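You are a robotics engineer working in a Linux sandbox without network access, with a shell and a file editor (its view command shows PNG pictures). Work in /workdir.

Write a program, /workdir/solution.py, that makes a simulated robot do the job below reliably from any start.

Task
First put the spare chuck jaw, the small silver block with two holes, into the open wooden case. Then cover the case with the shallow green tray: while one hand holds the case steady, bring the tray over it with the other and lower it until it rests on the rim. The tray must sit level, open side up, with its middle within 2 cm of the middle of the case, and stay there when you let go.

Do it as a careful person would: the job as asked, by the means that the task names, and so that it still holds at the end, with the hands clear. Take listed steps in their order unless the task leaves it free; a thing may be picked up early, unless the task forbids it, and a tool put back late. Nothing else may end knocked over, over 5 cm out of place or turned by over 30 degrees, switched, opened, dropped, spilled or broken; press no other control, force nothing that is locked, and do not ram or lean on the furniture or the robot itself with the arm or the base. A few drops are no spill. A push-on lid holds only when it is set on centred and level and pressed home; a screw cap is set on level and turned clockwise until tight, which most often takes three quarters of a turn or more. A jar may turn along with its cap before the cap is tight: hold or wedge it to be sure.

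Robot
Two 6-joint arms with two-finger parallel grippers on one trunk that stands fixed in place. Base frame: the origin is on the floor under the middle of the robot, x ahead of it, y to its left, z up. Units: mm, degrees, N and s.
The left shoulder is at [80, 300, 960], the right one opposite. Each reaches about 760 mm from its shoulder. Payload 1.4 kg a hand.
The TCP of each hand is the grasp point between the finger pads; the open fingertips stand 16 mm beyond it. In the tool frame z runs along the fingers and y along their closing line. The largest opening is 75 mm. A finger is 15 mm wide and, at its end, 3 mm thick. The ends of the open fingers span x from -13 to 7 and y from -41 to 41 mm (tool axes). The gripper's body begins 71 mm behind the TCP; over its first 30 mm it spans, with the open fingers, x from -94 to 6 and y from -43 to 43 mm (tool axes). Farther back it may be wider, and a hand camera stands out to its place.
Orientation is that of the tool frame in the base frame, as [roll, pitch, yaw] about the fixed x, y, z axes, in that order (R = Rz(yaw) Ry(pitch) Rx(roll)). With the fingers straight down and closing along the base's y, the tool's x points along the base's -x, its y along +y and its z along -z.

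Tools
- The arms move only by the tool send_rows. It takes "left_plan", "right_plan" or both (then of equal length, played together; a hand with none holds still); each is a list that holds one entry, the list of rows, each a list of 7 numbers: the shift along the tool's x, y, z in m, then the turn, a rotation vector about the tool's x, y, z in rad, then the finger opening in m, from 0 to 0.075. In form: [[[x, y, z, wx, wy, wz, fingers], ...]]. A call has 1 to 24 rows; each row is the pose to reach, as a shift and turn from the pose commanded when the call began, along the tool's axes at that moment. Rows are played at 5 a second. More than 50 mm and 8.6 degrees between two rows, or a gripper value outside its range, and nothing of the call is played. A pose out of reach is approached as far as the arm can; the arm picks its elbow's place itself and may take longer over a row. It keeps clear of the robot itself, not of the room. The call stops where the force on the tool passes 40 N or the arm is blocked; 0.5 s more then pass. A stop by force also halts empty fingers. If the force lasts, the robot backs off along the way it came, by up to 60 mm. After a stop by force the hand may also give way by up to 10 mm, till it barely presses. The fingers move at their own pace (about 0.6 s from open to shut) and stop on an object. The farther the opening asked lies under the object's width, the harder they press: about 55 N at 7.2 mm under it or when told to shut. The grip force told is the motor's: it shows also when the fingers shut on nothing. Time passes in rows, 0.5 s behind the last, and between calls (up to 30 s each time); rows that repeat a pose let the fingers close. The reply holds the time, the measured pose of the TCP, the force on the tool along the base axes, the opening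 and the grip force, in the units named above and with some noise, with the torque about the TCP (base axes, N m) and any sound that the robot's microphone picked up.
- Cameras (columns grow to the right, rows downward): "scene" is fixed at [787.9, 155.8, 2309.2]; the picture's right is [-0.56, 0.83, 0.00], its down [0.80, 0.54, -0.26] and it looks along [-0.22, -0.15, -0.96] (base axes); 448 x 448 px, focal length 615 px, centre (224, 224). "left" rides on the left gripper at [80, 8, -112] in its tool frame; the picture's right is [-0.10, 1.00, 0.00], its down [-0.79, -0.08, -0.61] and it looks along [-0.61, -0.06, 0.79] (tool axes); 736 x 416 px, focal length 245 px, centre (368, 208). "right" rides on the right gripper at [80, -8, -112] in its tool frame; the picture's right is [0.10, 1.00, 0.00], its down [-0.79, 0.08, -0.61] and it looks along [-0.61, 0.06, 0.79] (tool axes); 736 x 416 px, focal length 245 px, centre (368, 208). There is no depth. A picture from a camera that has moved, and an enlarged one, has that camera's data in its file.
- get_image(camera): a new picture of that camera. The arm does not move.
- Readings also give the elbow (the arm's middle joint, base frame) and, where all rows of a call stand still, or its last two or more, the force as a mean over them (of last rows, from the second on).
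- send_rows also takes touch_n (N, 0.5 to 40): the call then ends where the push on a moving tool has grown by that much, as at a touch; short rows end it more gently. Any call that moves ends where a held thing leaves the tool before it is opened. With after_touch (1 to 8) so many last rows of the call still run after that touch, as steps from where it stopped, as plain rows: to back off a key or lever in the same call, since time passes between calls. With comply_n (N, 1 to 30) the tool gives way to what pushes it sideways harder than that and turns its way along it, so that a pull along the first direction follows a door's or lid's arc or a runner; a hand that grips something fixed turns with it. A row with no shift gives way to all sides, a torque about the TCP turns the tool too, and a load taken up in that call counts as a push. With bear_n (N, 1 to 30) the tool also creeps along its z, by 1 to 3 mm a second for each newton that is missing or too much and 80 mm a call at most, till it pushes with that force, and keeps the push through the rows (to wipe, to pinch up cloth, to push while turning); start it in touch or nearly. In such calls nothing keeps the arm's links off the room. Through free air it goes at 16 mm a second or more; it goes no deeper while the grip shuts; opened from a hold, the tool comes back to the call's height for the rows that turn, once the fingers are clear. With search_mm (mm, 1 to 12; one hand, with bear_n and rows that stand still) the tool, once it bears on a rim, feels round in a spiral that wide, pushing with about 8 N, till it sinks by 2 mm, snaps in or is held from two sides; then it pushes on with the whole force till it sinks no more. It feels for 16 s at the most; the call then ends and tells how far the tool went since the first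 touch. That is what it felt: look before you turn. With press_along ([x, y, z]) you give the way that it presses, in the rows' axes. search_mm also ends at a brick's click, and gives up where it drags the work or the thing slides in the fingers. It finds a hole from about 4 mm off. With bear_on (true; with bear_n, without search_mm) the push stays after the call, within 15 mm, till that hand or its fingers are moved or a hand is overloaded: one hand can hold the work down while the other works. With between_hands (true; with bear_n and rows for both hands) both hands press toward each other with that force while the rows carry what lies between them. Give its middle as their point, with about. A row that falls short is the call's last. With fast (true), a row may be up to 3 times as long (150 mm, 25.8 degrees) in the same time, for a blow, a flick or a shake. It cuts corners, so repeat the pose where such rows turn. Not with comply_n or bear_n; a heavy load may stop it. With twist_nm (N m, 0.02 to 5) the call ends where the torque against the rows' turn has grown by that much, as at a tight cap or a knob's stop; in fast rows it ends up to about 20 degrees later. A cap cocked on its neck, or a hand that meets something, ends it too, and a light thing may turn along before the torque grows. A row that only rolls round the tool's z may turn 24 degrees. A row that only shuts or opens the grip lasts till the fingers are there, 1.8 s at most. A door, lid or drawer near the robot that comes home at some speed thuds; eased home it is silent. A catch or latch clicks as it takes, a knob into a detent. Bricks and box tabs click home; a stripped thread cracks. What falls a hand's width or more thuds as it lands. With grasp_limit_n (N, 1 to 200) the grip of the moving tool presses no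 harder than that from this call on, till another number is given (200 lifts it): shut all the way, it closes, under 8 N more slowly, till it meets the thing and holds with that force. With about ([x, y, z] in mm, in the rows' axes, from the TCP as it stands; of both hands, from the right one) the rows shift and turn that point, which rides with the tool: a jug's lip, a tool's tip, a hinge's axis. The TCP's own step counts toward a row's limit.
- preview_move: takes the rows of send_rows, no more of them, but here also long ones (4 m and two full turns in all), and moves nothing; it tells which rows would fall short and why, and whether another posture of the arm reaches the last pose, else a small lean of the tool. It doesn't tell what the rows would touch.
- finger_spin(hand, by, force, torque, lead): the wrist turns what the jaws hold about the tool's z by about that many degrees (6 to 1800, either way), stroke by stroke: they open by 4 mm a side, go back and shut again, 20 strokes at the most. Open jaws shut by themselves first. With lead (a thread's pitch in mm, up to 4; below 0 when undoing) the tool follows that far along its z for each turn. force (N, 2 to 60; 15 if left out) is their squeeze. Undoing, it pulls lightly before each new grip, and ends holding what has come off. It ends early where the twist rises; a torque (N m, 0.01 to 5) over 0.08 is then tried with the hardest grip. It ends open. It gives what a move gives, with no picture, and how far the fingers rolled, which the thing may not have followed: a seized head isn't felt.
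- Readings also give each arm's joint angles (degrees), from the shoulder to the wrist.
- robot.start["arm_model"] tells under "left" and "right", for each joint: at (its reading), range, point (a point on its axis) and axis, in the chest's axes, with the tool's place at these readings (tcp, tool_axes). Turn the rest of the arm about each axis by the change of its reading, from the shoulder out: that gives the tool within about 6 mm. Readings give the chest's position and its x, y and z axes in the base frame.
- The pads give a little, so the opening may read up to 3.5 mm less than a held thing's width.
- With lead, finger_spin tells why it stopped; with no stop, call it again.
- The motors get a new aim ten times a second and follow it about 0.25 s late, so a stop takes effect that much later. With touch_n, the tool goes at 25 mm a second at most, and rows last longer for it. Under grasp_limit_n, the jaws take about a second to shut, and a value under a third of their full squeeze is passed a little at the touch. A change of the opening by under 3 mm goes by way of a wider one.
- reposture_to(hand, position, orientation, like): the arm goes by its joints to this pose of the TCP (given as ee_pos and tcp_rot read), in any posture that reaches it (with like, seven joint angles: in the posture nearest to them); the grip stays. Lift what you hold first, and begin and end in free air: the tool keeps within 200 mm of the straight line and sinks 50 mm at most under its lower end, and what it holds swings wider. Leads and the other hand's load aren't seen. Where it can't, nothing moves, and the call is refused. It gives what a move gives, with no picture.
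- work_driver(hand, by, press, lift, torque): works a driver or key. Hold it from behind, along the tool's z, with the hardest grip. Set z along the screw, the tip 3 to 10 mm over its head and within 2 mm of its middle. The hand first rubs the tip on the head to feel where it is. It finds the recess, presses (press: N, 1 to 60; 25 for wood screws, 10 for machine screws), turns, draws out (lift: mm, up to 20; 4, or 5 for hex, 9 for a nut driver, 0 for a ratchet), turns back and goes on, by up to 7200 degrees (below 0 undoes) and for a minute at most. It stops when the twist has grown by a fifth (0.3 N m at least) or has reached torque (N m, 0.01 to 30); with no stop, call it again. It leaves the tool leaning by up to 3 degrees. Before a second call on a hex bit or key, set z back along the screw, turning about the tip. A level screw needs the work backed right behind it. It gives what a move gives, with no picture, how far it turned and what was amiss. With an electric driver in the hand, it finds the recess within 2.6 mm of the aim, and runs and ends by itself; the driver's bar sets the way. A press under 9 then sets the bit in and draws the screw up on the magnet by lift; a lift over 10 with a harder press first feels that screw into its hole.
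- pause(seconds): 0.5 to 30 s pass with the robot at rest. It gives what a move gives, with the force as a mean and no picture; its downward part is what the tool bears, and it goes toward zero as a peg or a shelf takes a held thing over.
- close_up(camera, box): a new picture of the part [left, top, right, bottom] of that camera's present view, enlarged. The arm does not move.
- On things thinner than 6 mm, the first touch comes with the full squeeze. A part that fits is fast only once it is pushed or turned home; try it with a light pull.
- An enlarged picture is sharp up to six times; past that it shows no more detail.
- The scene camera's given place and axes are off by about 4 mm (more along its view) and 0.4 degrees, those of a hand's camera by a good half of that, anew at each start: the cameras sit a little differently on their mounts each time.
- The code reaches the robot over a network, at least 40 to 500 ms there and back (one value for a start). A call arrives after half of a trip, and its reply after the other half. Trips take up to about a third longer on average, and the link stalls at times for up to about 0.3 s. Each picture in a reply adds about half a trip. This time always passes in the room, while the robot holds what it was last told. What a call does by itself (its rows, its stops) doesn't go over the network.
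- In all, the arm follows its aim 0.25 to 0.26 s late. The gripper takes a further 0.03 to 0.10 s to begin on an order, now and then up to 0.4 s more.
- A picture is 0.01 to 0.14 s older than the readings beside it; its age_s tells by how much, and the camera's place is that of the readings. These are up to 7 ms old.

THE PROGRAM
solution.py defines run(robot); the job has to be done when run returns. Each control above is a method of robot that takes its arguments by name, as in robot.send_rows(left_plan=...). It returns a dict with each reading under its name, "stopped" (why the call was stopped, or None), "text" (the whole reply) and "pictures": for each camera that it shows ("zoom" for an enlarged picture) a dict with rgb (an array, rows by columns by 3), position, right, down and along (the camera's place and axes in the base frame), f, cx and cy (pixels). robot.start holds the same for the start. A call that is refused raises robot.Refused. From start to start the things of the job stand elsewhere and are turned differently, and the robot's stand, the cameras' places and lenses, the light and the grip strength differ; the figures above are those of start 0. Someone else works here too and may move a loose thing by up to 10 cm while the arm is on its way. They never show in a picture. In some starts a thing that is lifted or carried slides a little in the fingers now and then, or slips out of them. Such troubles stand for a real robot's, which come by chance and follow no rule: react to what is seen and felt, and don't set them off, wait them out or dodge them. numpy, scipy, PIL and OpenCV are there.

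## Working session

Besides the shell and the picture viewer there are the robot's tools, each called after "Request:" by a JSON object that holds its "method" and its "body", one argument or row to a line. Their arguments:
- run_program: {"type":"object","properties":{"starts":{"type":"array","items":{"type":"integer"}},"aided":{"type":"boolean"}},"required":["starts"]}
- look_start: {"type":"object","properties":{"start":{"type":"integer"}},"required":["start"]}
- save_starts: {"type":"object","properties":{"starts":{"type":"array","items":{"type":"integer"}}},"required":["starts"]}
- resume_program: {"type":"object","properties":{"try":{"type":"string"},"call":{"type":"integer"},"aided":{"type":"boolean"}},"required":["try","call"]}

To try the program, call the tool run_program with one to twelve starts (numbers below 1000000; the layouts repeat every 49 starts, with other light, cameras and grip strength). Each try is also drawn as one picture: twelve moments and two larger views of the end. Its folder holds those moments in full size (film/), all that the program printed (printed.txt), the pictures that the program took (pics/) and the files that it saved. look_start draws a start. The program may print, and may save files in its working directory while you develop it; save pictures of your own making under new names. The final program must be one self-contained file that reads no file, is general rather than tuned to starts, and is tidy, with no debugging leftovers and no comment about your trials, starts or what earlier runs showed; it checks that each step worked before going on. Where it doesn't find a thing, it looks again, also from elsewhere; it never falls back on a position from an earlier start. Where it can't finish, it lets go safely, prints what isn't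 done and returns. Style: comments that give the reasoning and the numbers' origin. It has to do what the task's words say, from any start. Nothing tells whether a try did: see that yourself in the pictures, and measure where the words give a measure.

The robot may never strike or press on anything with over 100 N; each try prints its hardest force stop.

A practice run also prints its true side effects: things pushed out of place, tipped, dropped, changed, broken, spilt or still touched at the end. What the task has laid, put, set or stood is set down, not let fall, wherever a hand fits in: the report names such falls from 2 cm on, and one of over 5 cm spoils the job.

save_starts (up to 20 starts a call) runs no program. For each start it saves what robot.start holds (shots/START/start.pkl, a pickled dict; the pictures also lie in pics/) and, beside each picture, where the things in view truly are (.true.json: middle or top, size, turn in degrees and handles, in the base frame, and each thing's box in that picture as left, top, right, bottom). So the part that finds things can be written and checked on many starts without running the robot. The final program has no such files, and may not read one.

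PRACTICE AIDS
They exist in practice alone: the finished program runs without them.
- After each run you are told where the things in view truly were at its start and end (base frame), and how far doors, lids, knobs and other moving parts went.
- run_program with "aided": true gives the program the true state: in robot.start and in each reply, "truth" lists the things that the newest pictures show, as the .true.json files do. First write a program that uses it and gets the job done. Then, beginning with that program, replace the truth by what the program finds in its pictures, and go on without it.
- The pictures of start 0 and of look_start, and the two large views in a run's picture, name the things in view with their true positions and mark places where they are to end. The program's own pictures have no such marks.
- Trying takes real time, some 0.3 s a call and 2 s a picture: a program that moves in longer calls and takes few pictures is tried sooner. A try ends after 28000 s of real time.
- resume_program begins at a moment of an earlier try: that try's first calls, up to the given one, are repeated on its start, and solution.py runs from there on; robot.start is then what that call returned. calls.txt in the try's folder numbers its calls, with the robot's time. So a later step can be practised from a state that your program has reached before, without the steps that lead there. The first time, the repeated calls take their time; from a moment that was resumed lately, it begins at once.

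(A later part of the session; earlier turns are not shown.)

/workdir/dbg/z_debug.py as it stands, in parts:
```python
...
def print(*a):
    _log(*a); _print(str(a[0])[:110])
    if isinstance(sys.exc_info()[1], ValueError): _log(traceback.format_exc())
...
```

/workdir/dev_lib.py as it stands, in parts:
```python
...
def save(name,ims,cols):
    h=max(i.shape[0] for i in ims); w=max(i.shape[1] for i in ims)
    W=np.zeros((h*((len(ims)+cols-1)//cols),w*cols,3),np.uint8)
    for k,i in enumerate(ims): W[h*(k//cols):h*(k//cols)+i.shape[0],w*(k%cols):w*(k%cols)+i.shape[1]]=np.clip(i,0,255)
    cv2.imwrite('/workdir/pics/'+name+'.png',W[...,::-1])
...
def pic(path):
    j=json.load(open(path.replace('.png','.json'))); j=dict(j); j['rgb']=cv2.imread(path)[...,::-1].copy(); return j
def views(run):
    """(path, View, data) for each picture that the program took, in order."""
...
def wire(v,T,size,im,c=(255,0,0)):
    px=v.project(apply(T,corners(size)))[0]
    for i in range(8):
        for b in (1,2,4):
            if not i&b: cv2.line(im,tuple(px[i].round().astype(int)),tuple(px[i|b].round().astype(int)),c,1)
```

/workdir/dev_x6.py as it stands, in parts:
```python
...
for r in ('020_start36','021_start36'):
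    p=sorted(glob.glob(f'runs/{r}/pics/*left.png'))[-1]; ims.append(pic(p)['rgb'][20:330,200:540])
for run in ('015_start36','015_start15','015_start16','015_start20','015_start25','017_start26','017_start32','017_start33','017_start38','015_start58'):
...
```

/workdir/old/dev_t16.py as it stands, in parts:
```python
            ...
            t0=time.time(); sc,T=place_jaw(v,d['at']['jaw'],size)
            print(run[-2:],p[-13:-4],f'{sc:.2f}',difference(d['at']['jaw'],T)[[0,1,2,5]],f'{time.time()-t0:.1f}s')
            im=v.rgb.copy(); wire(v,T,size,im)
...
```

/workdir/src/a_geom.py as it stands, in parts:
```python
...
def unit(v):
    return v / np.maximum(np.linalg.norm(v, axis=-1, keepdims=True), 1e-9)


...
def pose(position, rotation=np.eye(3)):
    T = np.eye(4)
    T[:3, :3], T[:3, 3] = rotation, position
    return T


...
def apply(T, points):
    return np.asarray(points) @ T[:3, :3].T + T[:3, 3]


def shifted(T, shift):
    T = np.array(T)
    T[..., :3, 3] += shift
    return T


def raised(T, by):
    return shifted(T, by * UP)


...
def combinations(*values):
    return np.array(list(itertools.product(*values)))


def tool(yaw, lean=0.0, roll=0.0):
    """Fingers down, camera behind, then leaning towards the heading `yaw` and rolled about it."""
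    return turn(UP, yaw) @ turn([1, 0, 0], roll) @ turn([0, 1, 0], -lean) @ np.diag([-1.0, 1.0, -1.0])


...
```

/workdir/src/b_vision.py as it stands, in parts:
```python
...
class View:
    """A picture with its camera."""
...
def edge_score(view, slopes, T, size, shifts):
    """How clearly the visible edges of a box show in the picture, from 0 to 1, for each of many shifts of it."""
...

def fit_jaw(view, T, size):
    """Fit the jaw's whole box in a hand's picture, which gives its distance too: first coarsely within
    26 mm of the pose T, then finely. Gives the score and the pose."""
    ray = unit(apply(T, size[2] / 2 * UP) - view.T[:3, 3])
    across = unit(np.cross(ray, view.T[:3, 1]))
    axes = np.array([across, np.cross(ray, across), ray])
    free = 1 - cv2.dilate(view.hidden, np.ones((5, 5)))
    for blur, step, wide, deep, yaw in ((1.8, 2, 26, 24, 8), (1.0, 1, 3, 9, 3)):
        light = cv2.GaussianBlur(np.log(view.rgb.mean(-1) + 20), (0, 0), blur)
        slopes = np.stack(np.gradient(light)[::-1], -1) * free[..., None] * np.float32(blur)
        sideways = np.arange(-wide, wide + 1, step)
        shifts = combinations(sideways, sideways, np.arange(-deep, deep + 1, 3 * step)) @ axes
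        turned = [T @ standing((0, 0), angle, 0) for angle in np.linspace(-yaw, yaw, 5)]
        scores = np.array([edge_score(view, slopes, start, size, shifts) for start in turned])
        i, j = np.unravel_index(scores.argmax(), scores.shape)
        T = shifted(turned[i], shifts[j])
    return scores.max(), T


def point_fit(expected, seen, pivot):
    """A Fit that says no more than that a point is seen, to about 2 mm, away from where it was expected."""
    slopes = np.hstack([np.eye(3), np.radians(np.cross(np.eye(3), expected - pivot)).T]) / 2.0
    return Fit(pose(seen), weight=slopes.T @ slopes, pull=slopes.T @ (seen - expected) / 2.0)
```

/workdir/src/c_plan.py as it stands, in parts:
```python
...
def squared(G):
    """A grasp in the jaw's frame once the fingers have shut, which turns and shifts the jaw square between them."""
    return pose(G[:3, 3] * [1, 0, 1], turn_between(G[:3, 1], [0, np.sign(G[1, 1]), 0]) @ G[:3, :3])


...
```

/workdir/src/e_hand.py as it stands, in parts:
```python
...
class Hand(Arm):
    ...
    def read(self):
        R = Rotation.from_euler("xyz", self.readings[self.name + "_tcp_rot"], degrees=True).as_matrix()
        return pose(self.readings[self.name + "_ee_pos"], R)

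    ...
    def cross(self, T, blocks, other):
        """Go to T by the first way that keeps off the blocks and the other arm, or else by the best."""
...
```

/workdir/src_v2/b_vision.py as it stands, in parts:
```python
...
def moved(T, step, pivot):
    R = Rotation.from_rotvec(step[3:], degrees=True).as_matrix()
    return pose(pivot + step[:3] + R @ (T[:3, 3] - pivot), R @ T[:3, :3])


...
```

```bash
cd /workdir && cat dbg/z_debug.py; cat dev_lib.py; grep -n "" runs/017_start36/log.txt | sed -n 20,60p | cut -c1-200; sed -n 18,34p runs/017_start36/calls.txt | cut -c1-150
```

```text
# ======== debug only
import pickle, time, sys, traceback
np.set_printoptions(precision=1, suppress=True, linewidth=170)
_NAMES = {'jaw': 'soft chuck jaw', 'case': 'small wooden case', 'tray': 'finished parts tray'}
_print = print
_G = globals()
_last = {}
def _log(*a):
    with open('log.txt', 'a') as f: _print(*a, file=f)
def print(*a):
    _log(*a); _print(str(a[0])[:110])
    if isinstance(sys.exc_info()[1], ValueError): _log(traceback.format_exc())
def _wrap(owner, name, say):
    old = owner[name] if isinstance(owner, dict) else getattr(owner, name)
    def new(*a, **k):
        t0 = time.process_time(); r = old(*a, **k); m = say(r, *a, **k)
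        if m: _log(f"  {name} {m}" + (f" cpu {time.process_time()-t0:.1f}" if time.process_time() - t0 > 1 else ""))
        return r
    owner.__setitem__(name, new) if isinstance(owner, dict) else setattr(owner, name, new)
def _lean(G): return np.degrees(np.arctan2(-(G[:2,2]@unit(G[:2,0])),-G[2,2]))
def _p(T): return None if T is None else f"{T[:3,3].round()} {heading(T):.0f}" + (f" tilt {tilt(T):.1f}" if 0.5 < tilt(T) < 90 else "")
_play = Hand.play
def _dplay(self, poses, **o):
    r = '?'
    try:
        r = _play(self, poses, **o)
    finally:
        R = self.readings
        _log(f"    t{R['time']:.1f} {self.name[0]} n{len(poses)} {'T' if 'touch_n' in o else ''} at {self.T[:3,3].round()} err {difference(self.T, poses[-1]).round()} F {np.array(R[self.name+'_force']).round()} w {self.width:.1f} {(R['stopped'] or '')[17:90]}", [l[:100] for l in R['text'].split('\n') if 'sound' in l.lower() or 'short' in l.lower() or 'heard' in l.lower() or 'reach' in l.lower()] or '')
    return r
Hand.play = _dplay
_caller = lambda: sys._getframe(3).f_code.co_name
_wrap(_G, 'fit_outline', lambda r, v, n, T, *a: _caller() not in ('fit_from_afar', '<genexpr>') and f"{n} share {r.share:.2f} seen {r.seen:.0f} diff {difference(T, r.T)} tilt {tilt(r.T):.1f}")
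_wrap(_G, 'fit_from_afar', lambda r, v, n, T, *a: f"{_caller()} {n} share {r.share:.2f} seen {r.seen:.0f} diff {difference(T, r.T)[[0,1,5]]}")
_wrap(_G, 'fit_freely', lambda r, *a: f"share {r.share:.2f} {_p(r.T)}")
_wrap(_G, 'overlap', lambda r, v, n, T: f"{_caller()} {n} {r:.2f}")
_wrap(_G, 'foreign_area', lambda r, *a: f"{r:.0f}")
_wrap(_G, 'search_jaw', lambda r, v, lo, hi, size, marked, *a, **k: f"{size} {marked} " + '; '.join(f"{s:.2f} {_p(T)}" for s, T in r))
_wrap(_G, 'fit_jaw', lambda r, v, T, size: f"{r[0]:.2f} diff {difference(T, r[1])[[0,1,2,5]]}")
_wrap(_G, 'plan_jaw', lambda r, *a: f"{r.merit:.2f} " + (f"{r.hand.name} lean {_lean(squared(r.grasp)):.0f} skew {rotvec(r.grasp[:3,:3] @ squared(r.grasp)[:3,:3].T)[[0,2]]} x {r.grasp[0,3]:.0f} op {r.opening} spot {_p(r.spot)}" if r.hand else ""))
_wrap(_G, 'plan_jaw_place', lambda r, *a: _caller() == 'place_jaw' and f"{r[0]:.2f} {_p(r[1])}")
_tp = lambda r, *a: f"{r.merit:.2f} " + (f"lean {_lean(r.grasp):.0f} at {r.grasp[:2,3]} goal {_p(r.goal)} hold {r.hold is not None}" if r.merit > 0 else "")
_wrap(_G, 'plan_cover', _tp); _wrap(_G, 'plan_tray_move', _tp)
_wrap(Calibration, 'learn', lambda r, self, read, fit: f"{self.arm.name} {self.error(read)}")
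_wrap(Job, 'survey', lambda r, self: ' | '.join(f"{n} {_p(T)}" for n, T in self.at.items()) + f" in {self.jaw_in}")
_wrap(Hand, 'set_down', lambda r, *a: f"{r:.1f}")
_wrap(Hand, 'cross', lambda r, self, T, *a: f"{self.name} slack {self.slack(T):.0f}")
_count = [0]
def _saved(v, self, view, own=None):
    _count[0] += 1
    pickle.dump(dict(T=v.T, f=v.f, centre=v.centre, white=v.white, hidden=np.packbits(v.hidden), at=self.at, own=own and own.name, truth=_last.get('truth'), hands={h.name: (h.T, h.width, h.load and tuple(h.load)[1:]) for h in self.hands}), open(f'v{_count[0]:02d}.pkl', 'wb'))
    m = f"v{_count[0]:02d} {own.name if own else ''}"
    for t in _last.get('truth') or []:
        for h in self.hands:
            if h.load and t['name'] == _NAMES[h.load.name]:
                E = h.carried
                m += f" truth {t['centre']} yaw {t['yaw']} tilt {t['tilt']} | est {apply(E, h.load.size[2]/2*UP).round()} yaw {heading(E):.0f} tilt {tilt(E):.1f}"
    return m
_wrap(Job, 'prepare', _saved)
class _Spy:
    def __init__(self, robot): self._r = robot
    def __getattr__(self, k):
        a = getattr(self._r, k)
        if k not in ('get_image', 'close_up'): return a
        def f(**kw):
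            r = a(**kw); _last['truth'] = r.get('truth'); return r
        return f
_run = run
def run(robot):
    spy = _Spy(robot)
    if len(robot.start.get('pictures', {})) < 3:
        spy.start = dict(robot.pause(seconds=0.5))
        spy.start['pictures'] = {c: robot.get_image(camera=c)['pictures'][c] for c in ('scene', 'left', 'right')}
    _run(spy)
import glob,pickle,json,numpy as np
np.set_printoptions(precision=1,suppress=True,linewidth=170)
for f in sorted(glob.glob('/workdir/src/*.py')): exec(compile(open(f).read(),f,'exec'))
def load(i):
    s=pickle.load(open(f'/workdir/shots/{i}/start.pkl','rb')); T={}
    for c in ['scene','left','right']:
        for t in json.load(open(f'/workdir/shots/{i}/pics/000_{c}.true.json'))['things']: T.setdefault(t['name'],t)
    return s,T
NAMES={'jaw':'soft chuck jaw','case':'small wooden case','tray':'finished parts tray'}
def tpose(T,n):
    t=T[NAMES[n]]; return standing(t['centre'],t['yaw'],t['foot_top_z'][0])
def rpose(r,h): return pose(r[h+'_ee_pos'],Rotation.from_euler('xyz',r[h+'_tcp_rot'],degrees=True).as_matrix())
def save(name,ims,cols):
    h=max(i.shape[0] for i in ims); w=max(i.shape[1] for i in ims)
    W=np.zeros((h*((len(ims)+cols-1)//cols),w*cols,3),np.uint8)
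    for k,i in enumerate(ims): W[h*(k//cols):h*(k//cols)+i.shape[0],w*(k%cols):w*(k%cols)+i.shape[1]]=np.clip(i,0,255)
    cv2.imwrite('/workdir/pics/'+name+'.png',W[...,::-1])
def draw(v,name,T,im=None,c=(255,0,0)):
    im=v.rgb.copy() if im is None else im
    pts=outline(name,T,v.T[:3,3])[0]; px,d=v.project(apply(T,pts))
    for u in px[d>20]:
        if abs(u).max()<2000: cv2.circle(im,(int(u[0]),int(u[1])),1,c,-1)
    return im
def anchor(T):
    if 'deburrer switch' in T: return np.array(T['deburrer switch']['centre'][:2])+[92,0]
    if 'deburring cone' in T: return np.array(T['deburring cone']['centre'][:2])
    return np.array(T['gauge slide']['centre'][:2])+[52,-295]
def pic(path):
    j=json.load(open(path.replace('.png','.json'))); j=dict(j); j['rgb']=cv2.imread(path)[...,::-1].copy(); return j
def views(run):
    """(path, View, data) for each picture that the program took, in order."""
    ps=[p for p in sorted(glob.glob(run+'/pics/*.png')) if not p.split('/')[-1].startswith('000_')]
    out=[]
    for k,p in enumerate(ps):
        try: d=pickle.load(open(f'{run}/v{k+1:02d}.pkl','rb'))
        except FileNotFoundError: break
        v=View(pic(p)); v.T=d['T']; v.white=d['white']; v.hidden=np.unpackbits(d['hidden'])[:v.hidden.size].reshape(v.hidden.shape)
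        out.append((p,v,d))
    return out
def wire(v,T,size,im,c=(255,0,0)):
    px=v.project(apply(T,corners(size)))[0]
    for i in range(8):
        for b in (1,2,4):
            if not i&b: cv2.line(im,tuple(px[i].round().astype(int)),tuple(px[i|b].round().astype(int)),c,1)
20:  prepare v04 
21:  fit_from_afar check case share 0.98 seen 732 diff [0.1 0.1 0. ]
22:  overlap check case 0.94
23:  prepare v05 left
24:  fit_outline case share 0.94 seen 676 diff [  7.2 -17.5   4.4  -3.3  -2.8   0.4] tilt 4.3
25:  overlap sight case 0.97
26:  learn left [ 0.3  9.  -2.6  3.1  2.5 -0.7]
27:  plan_jaw 0.80 left lean 28 skew [-0. 12.] x -22 op 66.0 spot None cpu 2.4
28:    t25.5 l n8  at [388.  -7. 948.] err [-4.  0. -3.  0.  1. -0.] F [-1.  3. -2.] w 66.0  
29:  cross left slack 19
30:  prepare v06 
31:  fit_from_afar check case share 0.99 seen 916 diff [-0. -0.  0.]
32:  overlap check case 0.94
33:    t27.8 l n6  at [385.  -8. 876.] err [-2.  1. -4. -0.  1. -0.] F [-2.  5.  1.] w 66.0  
34:  prepare v07 
35:  fit_from_afar check case share 0.99 seen 916 diff [-0. -0.  0.]
36:  overlap check case 0.94
37:  prepare v08 left
38:  fit_jaw 0.72 diff [-2.4 -5.2 -0.9 -1.5]
39:  learn left [ 2.9 12.7 -2.6  3.1  1.6 -1. ]
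40:    t30.0 l n2  at [383.  -9. 869.] err [-0.  1.  2.  0. -0. -0.] F [ 3. -4.  1.] w 66.0  
41:    t31.5 l n4 T at [385.  -8. 862.] err [ 2.  2. -3.  0. -0.  1.] F [-4.  4.  1.] w 66.0  
42:    t33.1 l n4 T at [391.  -5. 849.] err [ 1.  0.  3. -0. -0. -0.] F [-2.  2.  1.] w 66.0  
43:    t34.6 l n4 T at [398.  -2. 843.] err [-1.  1. -3.  0.  0. -0.] F [-1.  1.  1.] w 66.0  
44:    t36.2 l n4 T at [402.   1. 831.] err [-0. -1.  1.  0.  0.  0.] F [-1.  0.  1.] w 66.0  
45:    t37.5 l n3 T at [402.   4. 823.] err [ 2. -2.  3. -0. -0. -0.] F [-3.  3.  0.] w 66.0  
46:    t38.6 l n2  at [405.   1. 825.] err [-0.  1.  1. -0. -0.  0.] F [-3.  4.  1.] w 66.0  
47:    t40.0 l n1  at [405.   0. 826.] err [-1.  1. -0.  0.  0.  0.] F [-1.  2.  1.] w 31.7  
48:    t41.5 l n4  at [401.   6. 856.] err [ 5. -5. 15. -1. -2. -0.] F [0. 1. 0.] w 31.5  
49:  plan_jaw_place 1.10 [538. 150. 810.] -0
50:    t43.7 l n7  at [401.   5. 954.] err [-0.  1.  1. -0. -0.  0.] F [-2.  2. -5.] w 31.2  
51:    t47.8 l n12  at [ 515.  151. 1017.] err [-1.  1. -7.  1.  1. -0.] F [ 1.  0. -0.] w 0.0  (left hand): the held thing left the tool; the commanded pose is now the 
52:Setback: the jaw has slipped out of the left hand.
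53:    t48.9 l n1  at [ 515.  150. 1017.] err [ 0.  0. -0.  0. -0.  0.] F [-1.  0. -1.] w 14.1  
54:    t50.5 l n4 T at [ 515.  150. 1032.] err [-0.  0. -3.  0.  1. -0.] F [-5.  2. -4.] w 14.1  
55:    t52.0 l n4 T at [ 514.  151. 1043.] err [ 1. -0.  0. -0.  0. -0.] F [-5.  2. -4.] w 14.1  
56:    t53.2 l n2 T at [ 514.  150. 1048.] err [ 1.  0. -1.  0.  0.  0.] F [-1.  1. -1.] w 14.1  
57:    t54.5 l n3  at [ 516.  151. 1069.] err [-1. -1.  0.  0.  0.  0.] F [-10.   4.  -7.] w 14.1  
58:    t59.1 l n19  at [ 148.  536. 1043.] err [-2. -1. -3. -0. -1. -0.] F [1. 1. 4.] w 14.1  
59:  cross left slack 24
60:  prepare v09 
18 33.1 s send_rows
19 34.6 s send_rows
20 36.2 s send_rows
21 37.5 s send_rows
22 38.6 s send_rows
23 40.0 s send_rows
24 41.5 s send_rows
25 43.7 s send_rows
26 47.8 s send_rows
27 48.9 s send_rows
28 50.5 s send_rows
29 52.0 s send_rows
30 53.2 s send_rows
31 54.5 s send_rows
32 59.1 s send_rows
33 59.4 s get_image
34 60.1 s close_up
```

View /workdir/pics/x1.png

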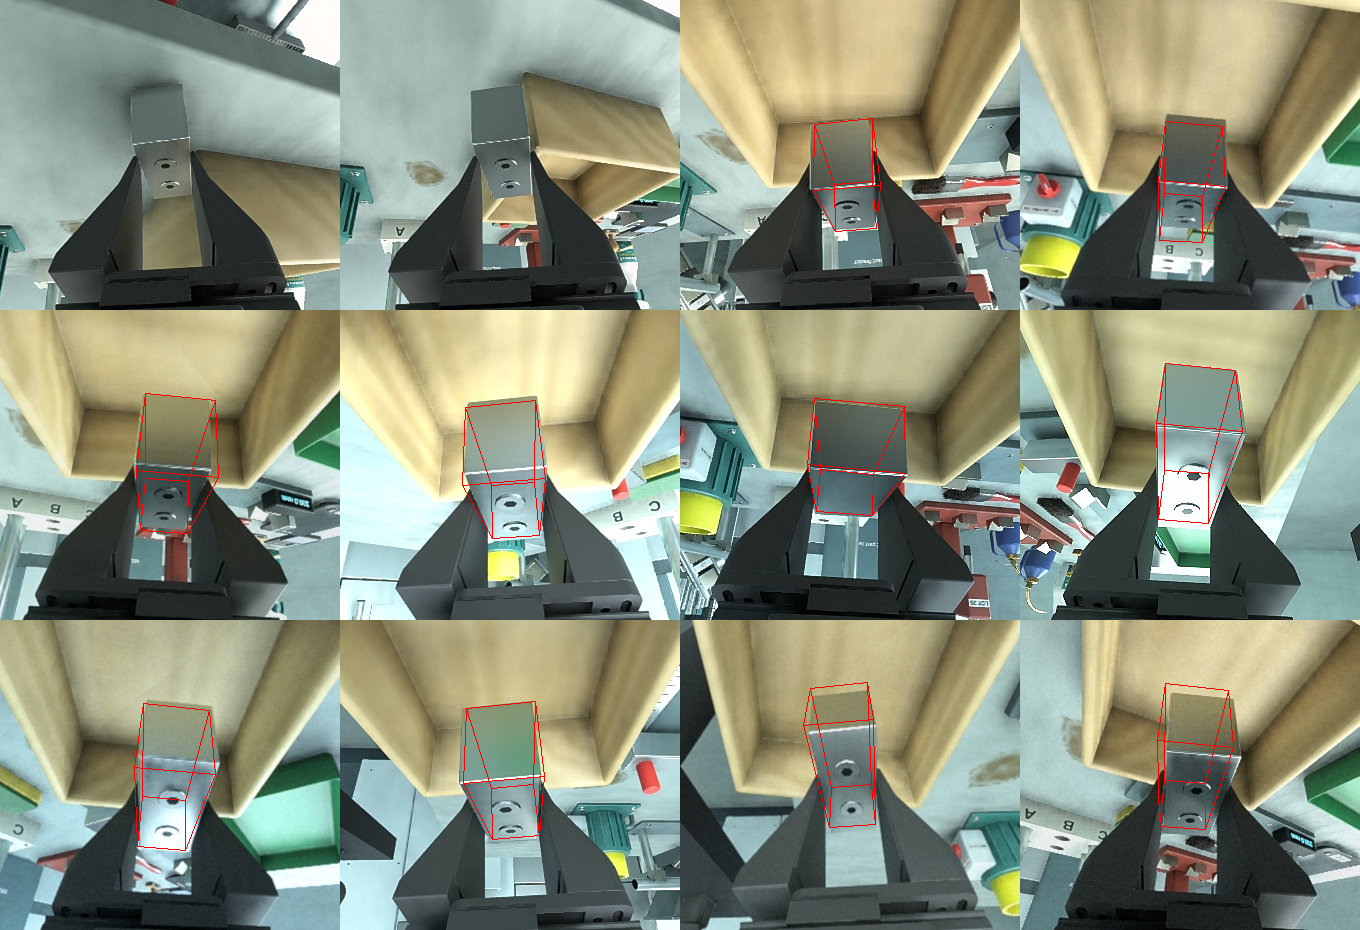

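```bash
cd /workdir && cp -r src src_v4 && python3 - <<'E'
import re
p='src/b_vision.py'; s=open(p).read()
a=s.index('def fit_jaw(view, T, size):'); b=s.index('def point_fit')
s=s[:a]+'''def fit_jaw(view, T, size, spans, swing):
    """Fit the jaw's whole box in a hand's picture, which gives its distance too: first coarsely, then finely.
    The pose T may be out by `spans` mm across the picture, down it and along the line of sight,
    and turned either way by the rotation vector `swing`. Gives the score and the pose."""
    middle = size[2] / 2 * UP
    ray = unit(apply(T, middle) - view.T[:3, 3])
    across = unit(np.cross(ray, view.T[:3, 1]))
    axes = np.array([across, np.cross(ray, across), ray])
    free = 1 - cv2.dilate(view.hidden, np.ones((5, 5)))
    for blur, step, spans, swing in ((1.8, 2, spans, swing), (1.0, 1, (3, 3, 9), 0.4 * swing)):
        light = cv2.GaussianBlur(np.log(view.rgb.mean(-1) + 20), (0, 0), blur)
        slopes = np.stack(np.gradient(light)[::-1], -1) * free[..., None] * np.float32(blur)
        shifts = combinations(*(np.arange(-span, span + 1, k * step) for span, k in zip(spans, (1, 1, 3)))) @ axes
        turned = [moved(T, np.append([0, 0, 0], share * swing), apply(T, middle)) for share in np.linspace(-1, 1, 5)]
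        scores = np.array([edge_score(view, slopes, start, size, shifts) for start in turned])
        i, j = np.unravel_index(scores.argmax(), scores.shape)
        T = shifted(turned[i], shifts[j])
    return scores.max(), T


'''+s[b:]
open(p,'w').write(s)
E
cat > dev_x7.py <<'E'
from dev_lib import *
import time,sys
ims=[]
def test(tag,v,H,P,size,truth=None):
    v.hidden[:]=0
    t=time.time(); sc,T=fit_jaw(v,H@P,size,(2,36,30),12*H[:3,1])
    G0,G=inv(P),inv(T)@H
    im=v.rgb.copy(); wire(v,H@P,size,im,(255,0,0)); wire(v,T,size,im,(0,255,0)); im=im[20:330,200:540].copy()
    cv2.putText(im,f'{tag} {sc:.2f}',(3,14),0,.45,(255,255,0),1); ims.append(im)
    print(tag,f'{sc:.2f}',(G-G0)[:3,3],np.round(gap(G,G0),1),f'{time.time()-t:.1f}s')
for run in sorted(glob.glob('runs/01[3-7]_start*')):
    for k,(p,v,d) in enumerate(views(run)):
        if d['own'] and (L:=d['hands'][d['own']][2]) and L[0][0]<100:
            test(run[5:]+f'/{k+1}',v,d['hands'][d['own']][0],L[1],L[0])
for i in range(0,len(ims),20): save(f'x{i//20+1}',ims[i:i+20],5)
E
python3 dev_x7.py; ls runs/020_start36 runs/021_start36; cat solution.py | head -30
```

```text
014_start23/10 0.81 [-3.3 -0.6 -5.9] [6.8 2.4] 0.1s
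014_start31/10 0.67 [ 6.9  0.4 -6.3] [9.3 1.2] 0.1s
015_start15/10 0.72 [ 10.9   3.  -37.8] [39.4 14.4] 0.1s
015_start16/10 0.68 [-2.4  1.8  1.4] [3.3 3.6] 0.1s
015_start17/10 0.68 [ 3.2 -1.9 -6.1] [7.1 2.4] 0.1s
015_start18/16 0.79 [ 2.1  0.4 -4.5] [5. 0.] 0.1s
015_start19/16 0.70 [ 2.   1.1 -2.3] [3.2 1.2] 0.1s
015_start20/10 0.83 [-0.8  1.1  0.8] [1.5 4.8] 0.1s
015_start22/10 0.76 [-1.5 -3.2 -2.3] [4.2 0. ] 0.1s
015_start24/16 0.64 [0.  0.  5.9] [5.9 7.2] 0.1s
015_start25/20 0.70 [-0.7 -0.2 -2.7] [2.8 3.6] 0.1s
015_start34/19 0.83 [-2.2  1.1 -2.5] [3.5 2.4] 0.1s
015_start36/10 0.64 [-22.8   0.   -8.9] [24.5  3.6] 0.1s
015_start58/11 0.70 [-10.8  -1.9 -39. ] [40.5 10.8] 0.1s
017_start24/10 0.67 [0.5 1.1 0.8] [1.4 0. ] 0.1s
017_start26/22 0.79 [-3.2 -0.2 -5.5] [6.3 0. ] 0.1s
017_start27/16 0.55 [ -1.5  -1.1 -32.3] [32.4 12. ] 0.1s
017_start32/25 0.69 [-33.2  -1.3  -7.2] [34.   3.6] 0.1s
017_start33/10 0.78 [-2.2 -0.9 -2.3] [3.3 0. ] 0.1s
017_start35/10 0.70 [-18.2  -0.3  -3.4] [18.5  8.4] 0.1s
017_start38/10 0.57 [  8.4  -0.2 -35.7] [36.6  9.6] 0.1s
runs/020_start36:
calls.txt
film
film.png
pics
printed.txt
solution.py

runs/021_start36:
calls.txt
film
film.png
pics
printed.txt
solution.py
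def run(robot):
    r=robot.get_image(camera='left')
    print(robot.start['left_ee_pos'],robot.start['left_grip_width'],[(t['centre'],t['yaw'],t['tilt']) for t in r['truth'] if 'jaw' in t['name']], [k for k in r if k not in('pictures','truth')][:8])
```

```bash
cd /workdir && cat > dev_x7.py <<'E'
from dev_lib import *
import time,sys
ims=[]
def test(tag,v,H,P,size,truth=None):
    v.hidden[:]=0
    t=time.time(); fits=[fit_jaw(v,raised(H@P,-s),size,(2,6,6),8*H[:3,1]) for s in range(0,37,6)]
    sc,T=max(fits,key=lambda f:f[0])
    G0,G=inv(P),inv(T)@H
    im=v.rgb.copy(); wire(v,H@P,size,im,(255,0,0)); wire(v,T,size,im,(0,255,0)); im=im[20:330,200:540].copy()
    cv2.putText(im,f'{tag} {sc:.2f}',(3,14),0,.45,(255,255,0),1); ims.append(im)
    print(tag,f'{sc:.2f}',(G-G0)[:3,3],np.round(gap(G,G0),1),f'{time.time()-t:.1f}s',' '.join(f'{f[0]:.2f}' for f in fits))
for run in sorted(glob.glob('runs/01[3-7]_start*')):
    for k,(p,v,d) in enumerate(views(run)):
        if d['own'] and (L:=d['hands'][d['own']][2]) and L[0][0]<100:
            test(run[5:]+f'/{k+1}',v,d['hands'][d['own']][0],L[1],L[0])
# the slid jaw: camera in the tool frame from any left view, grasp from the log
p,v0,d=[x for x in views('runs/017_start36') if x[2]['own']=='left'][1]
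C=inv(d['hands']['left'][0])@v0.T
G=squared(pose([-22,0,26],tool(0,28)))
for r in ('020_start36','021_start36'):
    v=View(pic(sorted(glob.glob(f'runs/{r}/pics/*left.png'))[-1])); H=G.copy(); v.T=H@C
    test(r,v,H,inv(G),JAW)
save('x1',ims[-20:],5)
E
python3 dev_x7.py
```

```text
014_start23/10 0.81 [-3.5 -0.6 -5.8] [6.8 1.6] 0.2s 0.81 0.64 0.56 0.33 0.33 0.32 0.31
014_start31/10 0.72 [ 1.2  0.9 -4.2] [4.5 2.4] 0.2s 0.72 0.65 0.58 0.41 0.37 0.33 0.27
015_start15/10 0.73 [ 3.7 -1.1  1. ] [4.  5.6] 0.2s 0.72 0.64 0.73 0.68 0.42 0.46 0.43
015_start16/10 0.67 [-2.2  1.6  1.7] [3.2 4. ] 0.2s 0.67 0.67 0.61 0.56 0.44 0.37 0.33
015_start17/10 0.70 [ 3.2 -1.9 -6. ] [7.1 1.6] 0.2s 0.70 0.65 0.66 0.53 0.50 0.50 0.42
015_start18/16 0.79 [ 2.1  0.4 -4.5] [5. 0.] 0.2s 0.79 0.72 0.55 0.42 0.42 0.33 0.33
015_start19/16 0.71 [ 2.4  0.9 -1.3] [2.8 2.4] 0.2s 0.69 0.71 0.71 0.44 0.36 0.30 0.33
015_start20/10 0.84 [-0.8  1.1  0.8] [1.6 5.6] 0.2s 0.84 0.81 0.81 0.61 0.51 0.35 0.34
015_start22/10 0.76 [-1.5 -3.2 -2.3] [4.2 0. ] 0.2s 0.76 0.75 0.59 0.55 0.39 0.34 0.35
015_start24/16 0.69 [-8.   0.3  3.5] [8.8 0. ] 0.2s 0.64 0.69 0.62 0.57 0.55 0.46 0.40
015_start25/20 0.72 [ 0.  -0.4 -1.6] [1.6 1.6] 0.2s 0.66 0.72 0.57 0.47 0.33 0.34 0.33
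015_start34/19 0.83 [-0.1  1.  -0.1] [1.  1.6] 0.2s 0.83 0.82 0.71 0.49 0.40 0.37 0.29
015_start36/10 0.79 [-2.2  1.4  1.6] [3.1 0. ] 0.3s 0.68 0.79 0.67 0.68 0.52 0.48 0.36
015_start58/11 0.72 [-3.  -3.4 -3.7] [5.8 0. ] 0.2s 0.72 0.62 0.52 0.48 0.44 0.43 0.42
017_start24/10 0.68 [-0.1  0.7  1. ] [1.3 1.6] 0.2s 0.67 0.68 0.63 0.57 0.41 0.38 0.36
017_start26/22 0.79 [-3.2 -0.2 -5.5] [6.3 0. ] 0.3s 0.79 0.68 0.74 0.54 0.46 0.35 0.35
017_start27/16 0.60 [-8.8 -0.2  1.8] [9. 8.] 0.2s 0.57 0.59 0.60 0.40 0.37 0.26 0.35
017_start32/25 0.69 [ 3.4 -1.8 -1.2] [4. 4.] 0.2s 0.69 0.67 0.62 0.58 0.44 0.38 0.37
017_start33/10 0.80 [-2.1 -1.2 -2.2] [3.3 0. ] 0.2s 0.74 0.80 0.65 0.58 0.37 0.37 0.37
017_start35/10 0.72 [-15.6  -1.3  -1. ] [15.7 11.2] 0.2s 0.72 0.69 0.70 0.52 0.53 0.34 0.31
017_start38/10 0.59 [ 2.1  0.6 -2.6] [3.4 2.4] 0.2s 0.59 0.58 0.50 0.50 0.49 0.42 0.37
020_start36 0.62 [ 4.1  3.1 26. ] [26.5  0. ] 0.2s 0.42 0.40 0.56 0.60 0.60 0.60 0.62
021_start36 0.71 [-4.   2.4 29.3] [29.7  0. ] 0.2s 0.62 0.59 0.60 0.58 0.71 0.71 0.68
```

```bash
cd /workdir && ls runs | tail -15; for r in runs/017_start36 runs/018* runs/019*; do echo == $r; tail -8 $r/printed.txt | cut -c1-400; done
```

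```text
015_start36
015_start58
016_start36
017_start24
017_start26
017_start27
017_start32
017_start33
017_start35
017_start36
017_start38
018_start36
019_start36
020_start36
021_start36
== runs/017_start36
Setback: the jaw has slipped out of the left hand.
Setback: the tray has been moved.
Done: the jaw is in the case and the tray rests on the rim, 5 mm from the middle.
== runs/018_start36
Setback: the left hand does not see the jaw where it was.
Setback: the left hand shut to 0 mm instead of 32.
Setback: the left hand does not see the jaw where it was.
Setback: the tray has been moved.
Setback: the tray has slipped out of the left hand.
Done: the jaw is in the case and the tray rests on the rim, 4 mm from the middle.
Not as asked: the jaw fell into the case and could not be taken up again to be set down.
== runs/019_start36
Setback: the tray has been moved.
Done: the jaw is in the case and the tray rests on the rim, 5 mm from the middle.
```

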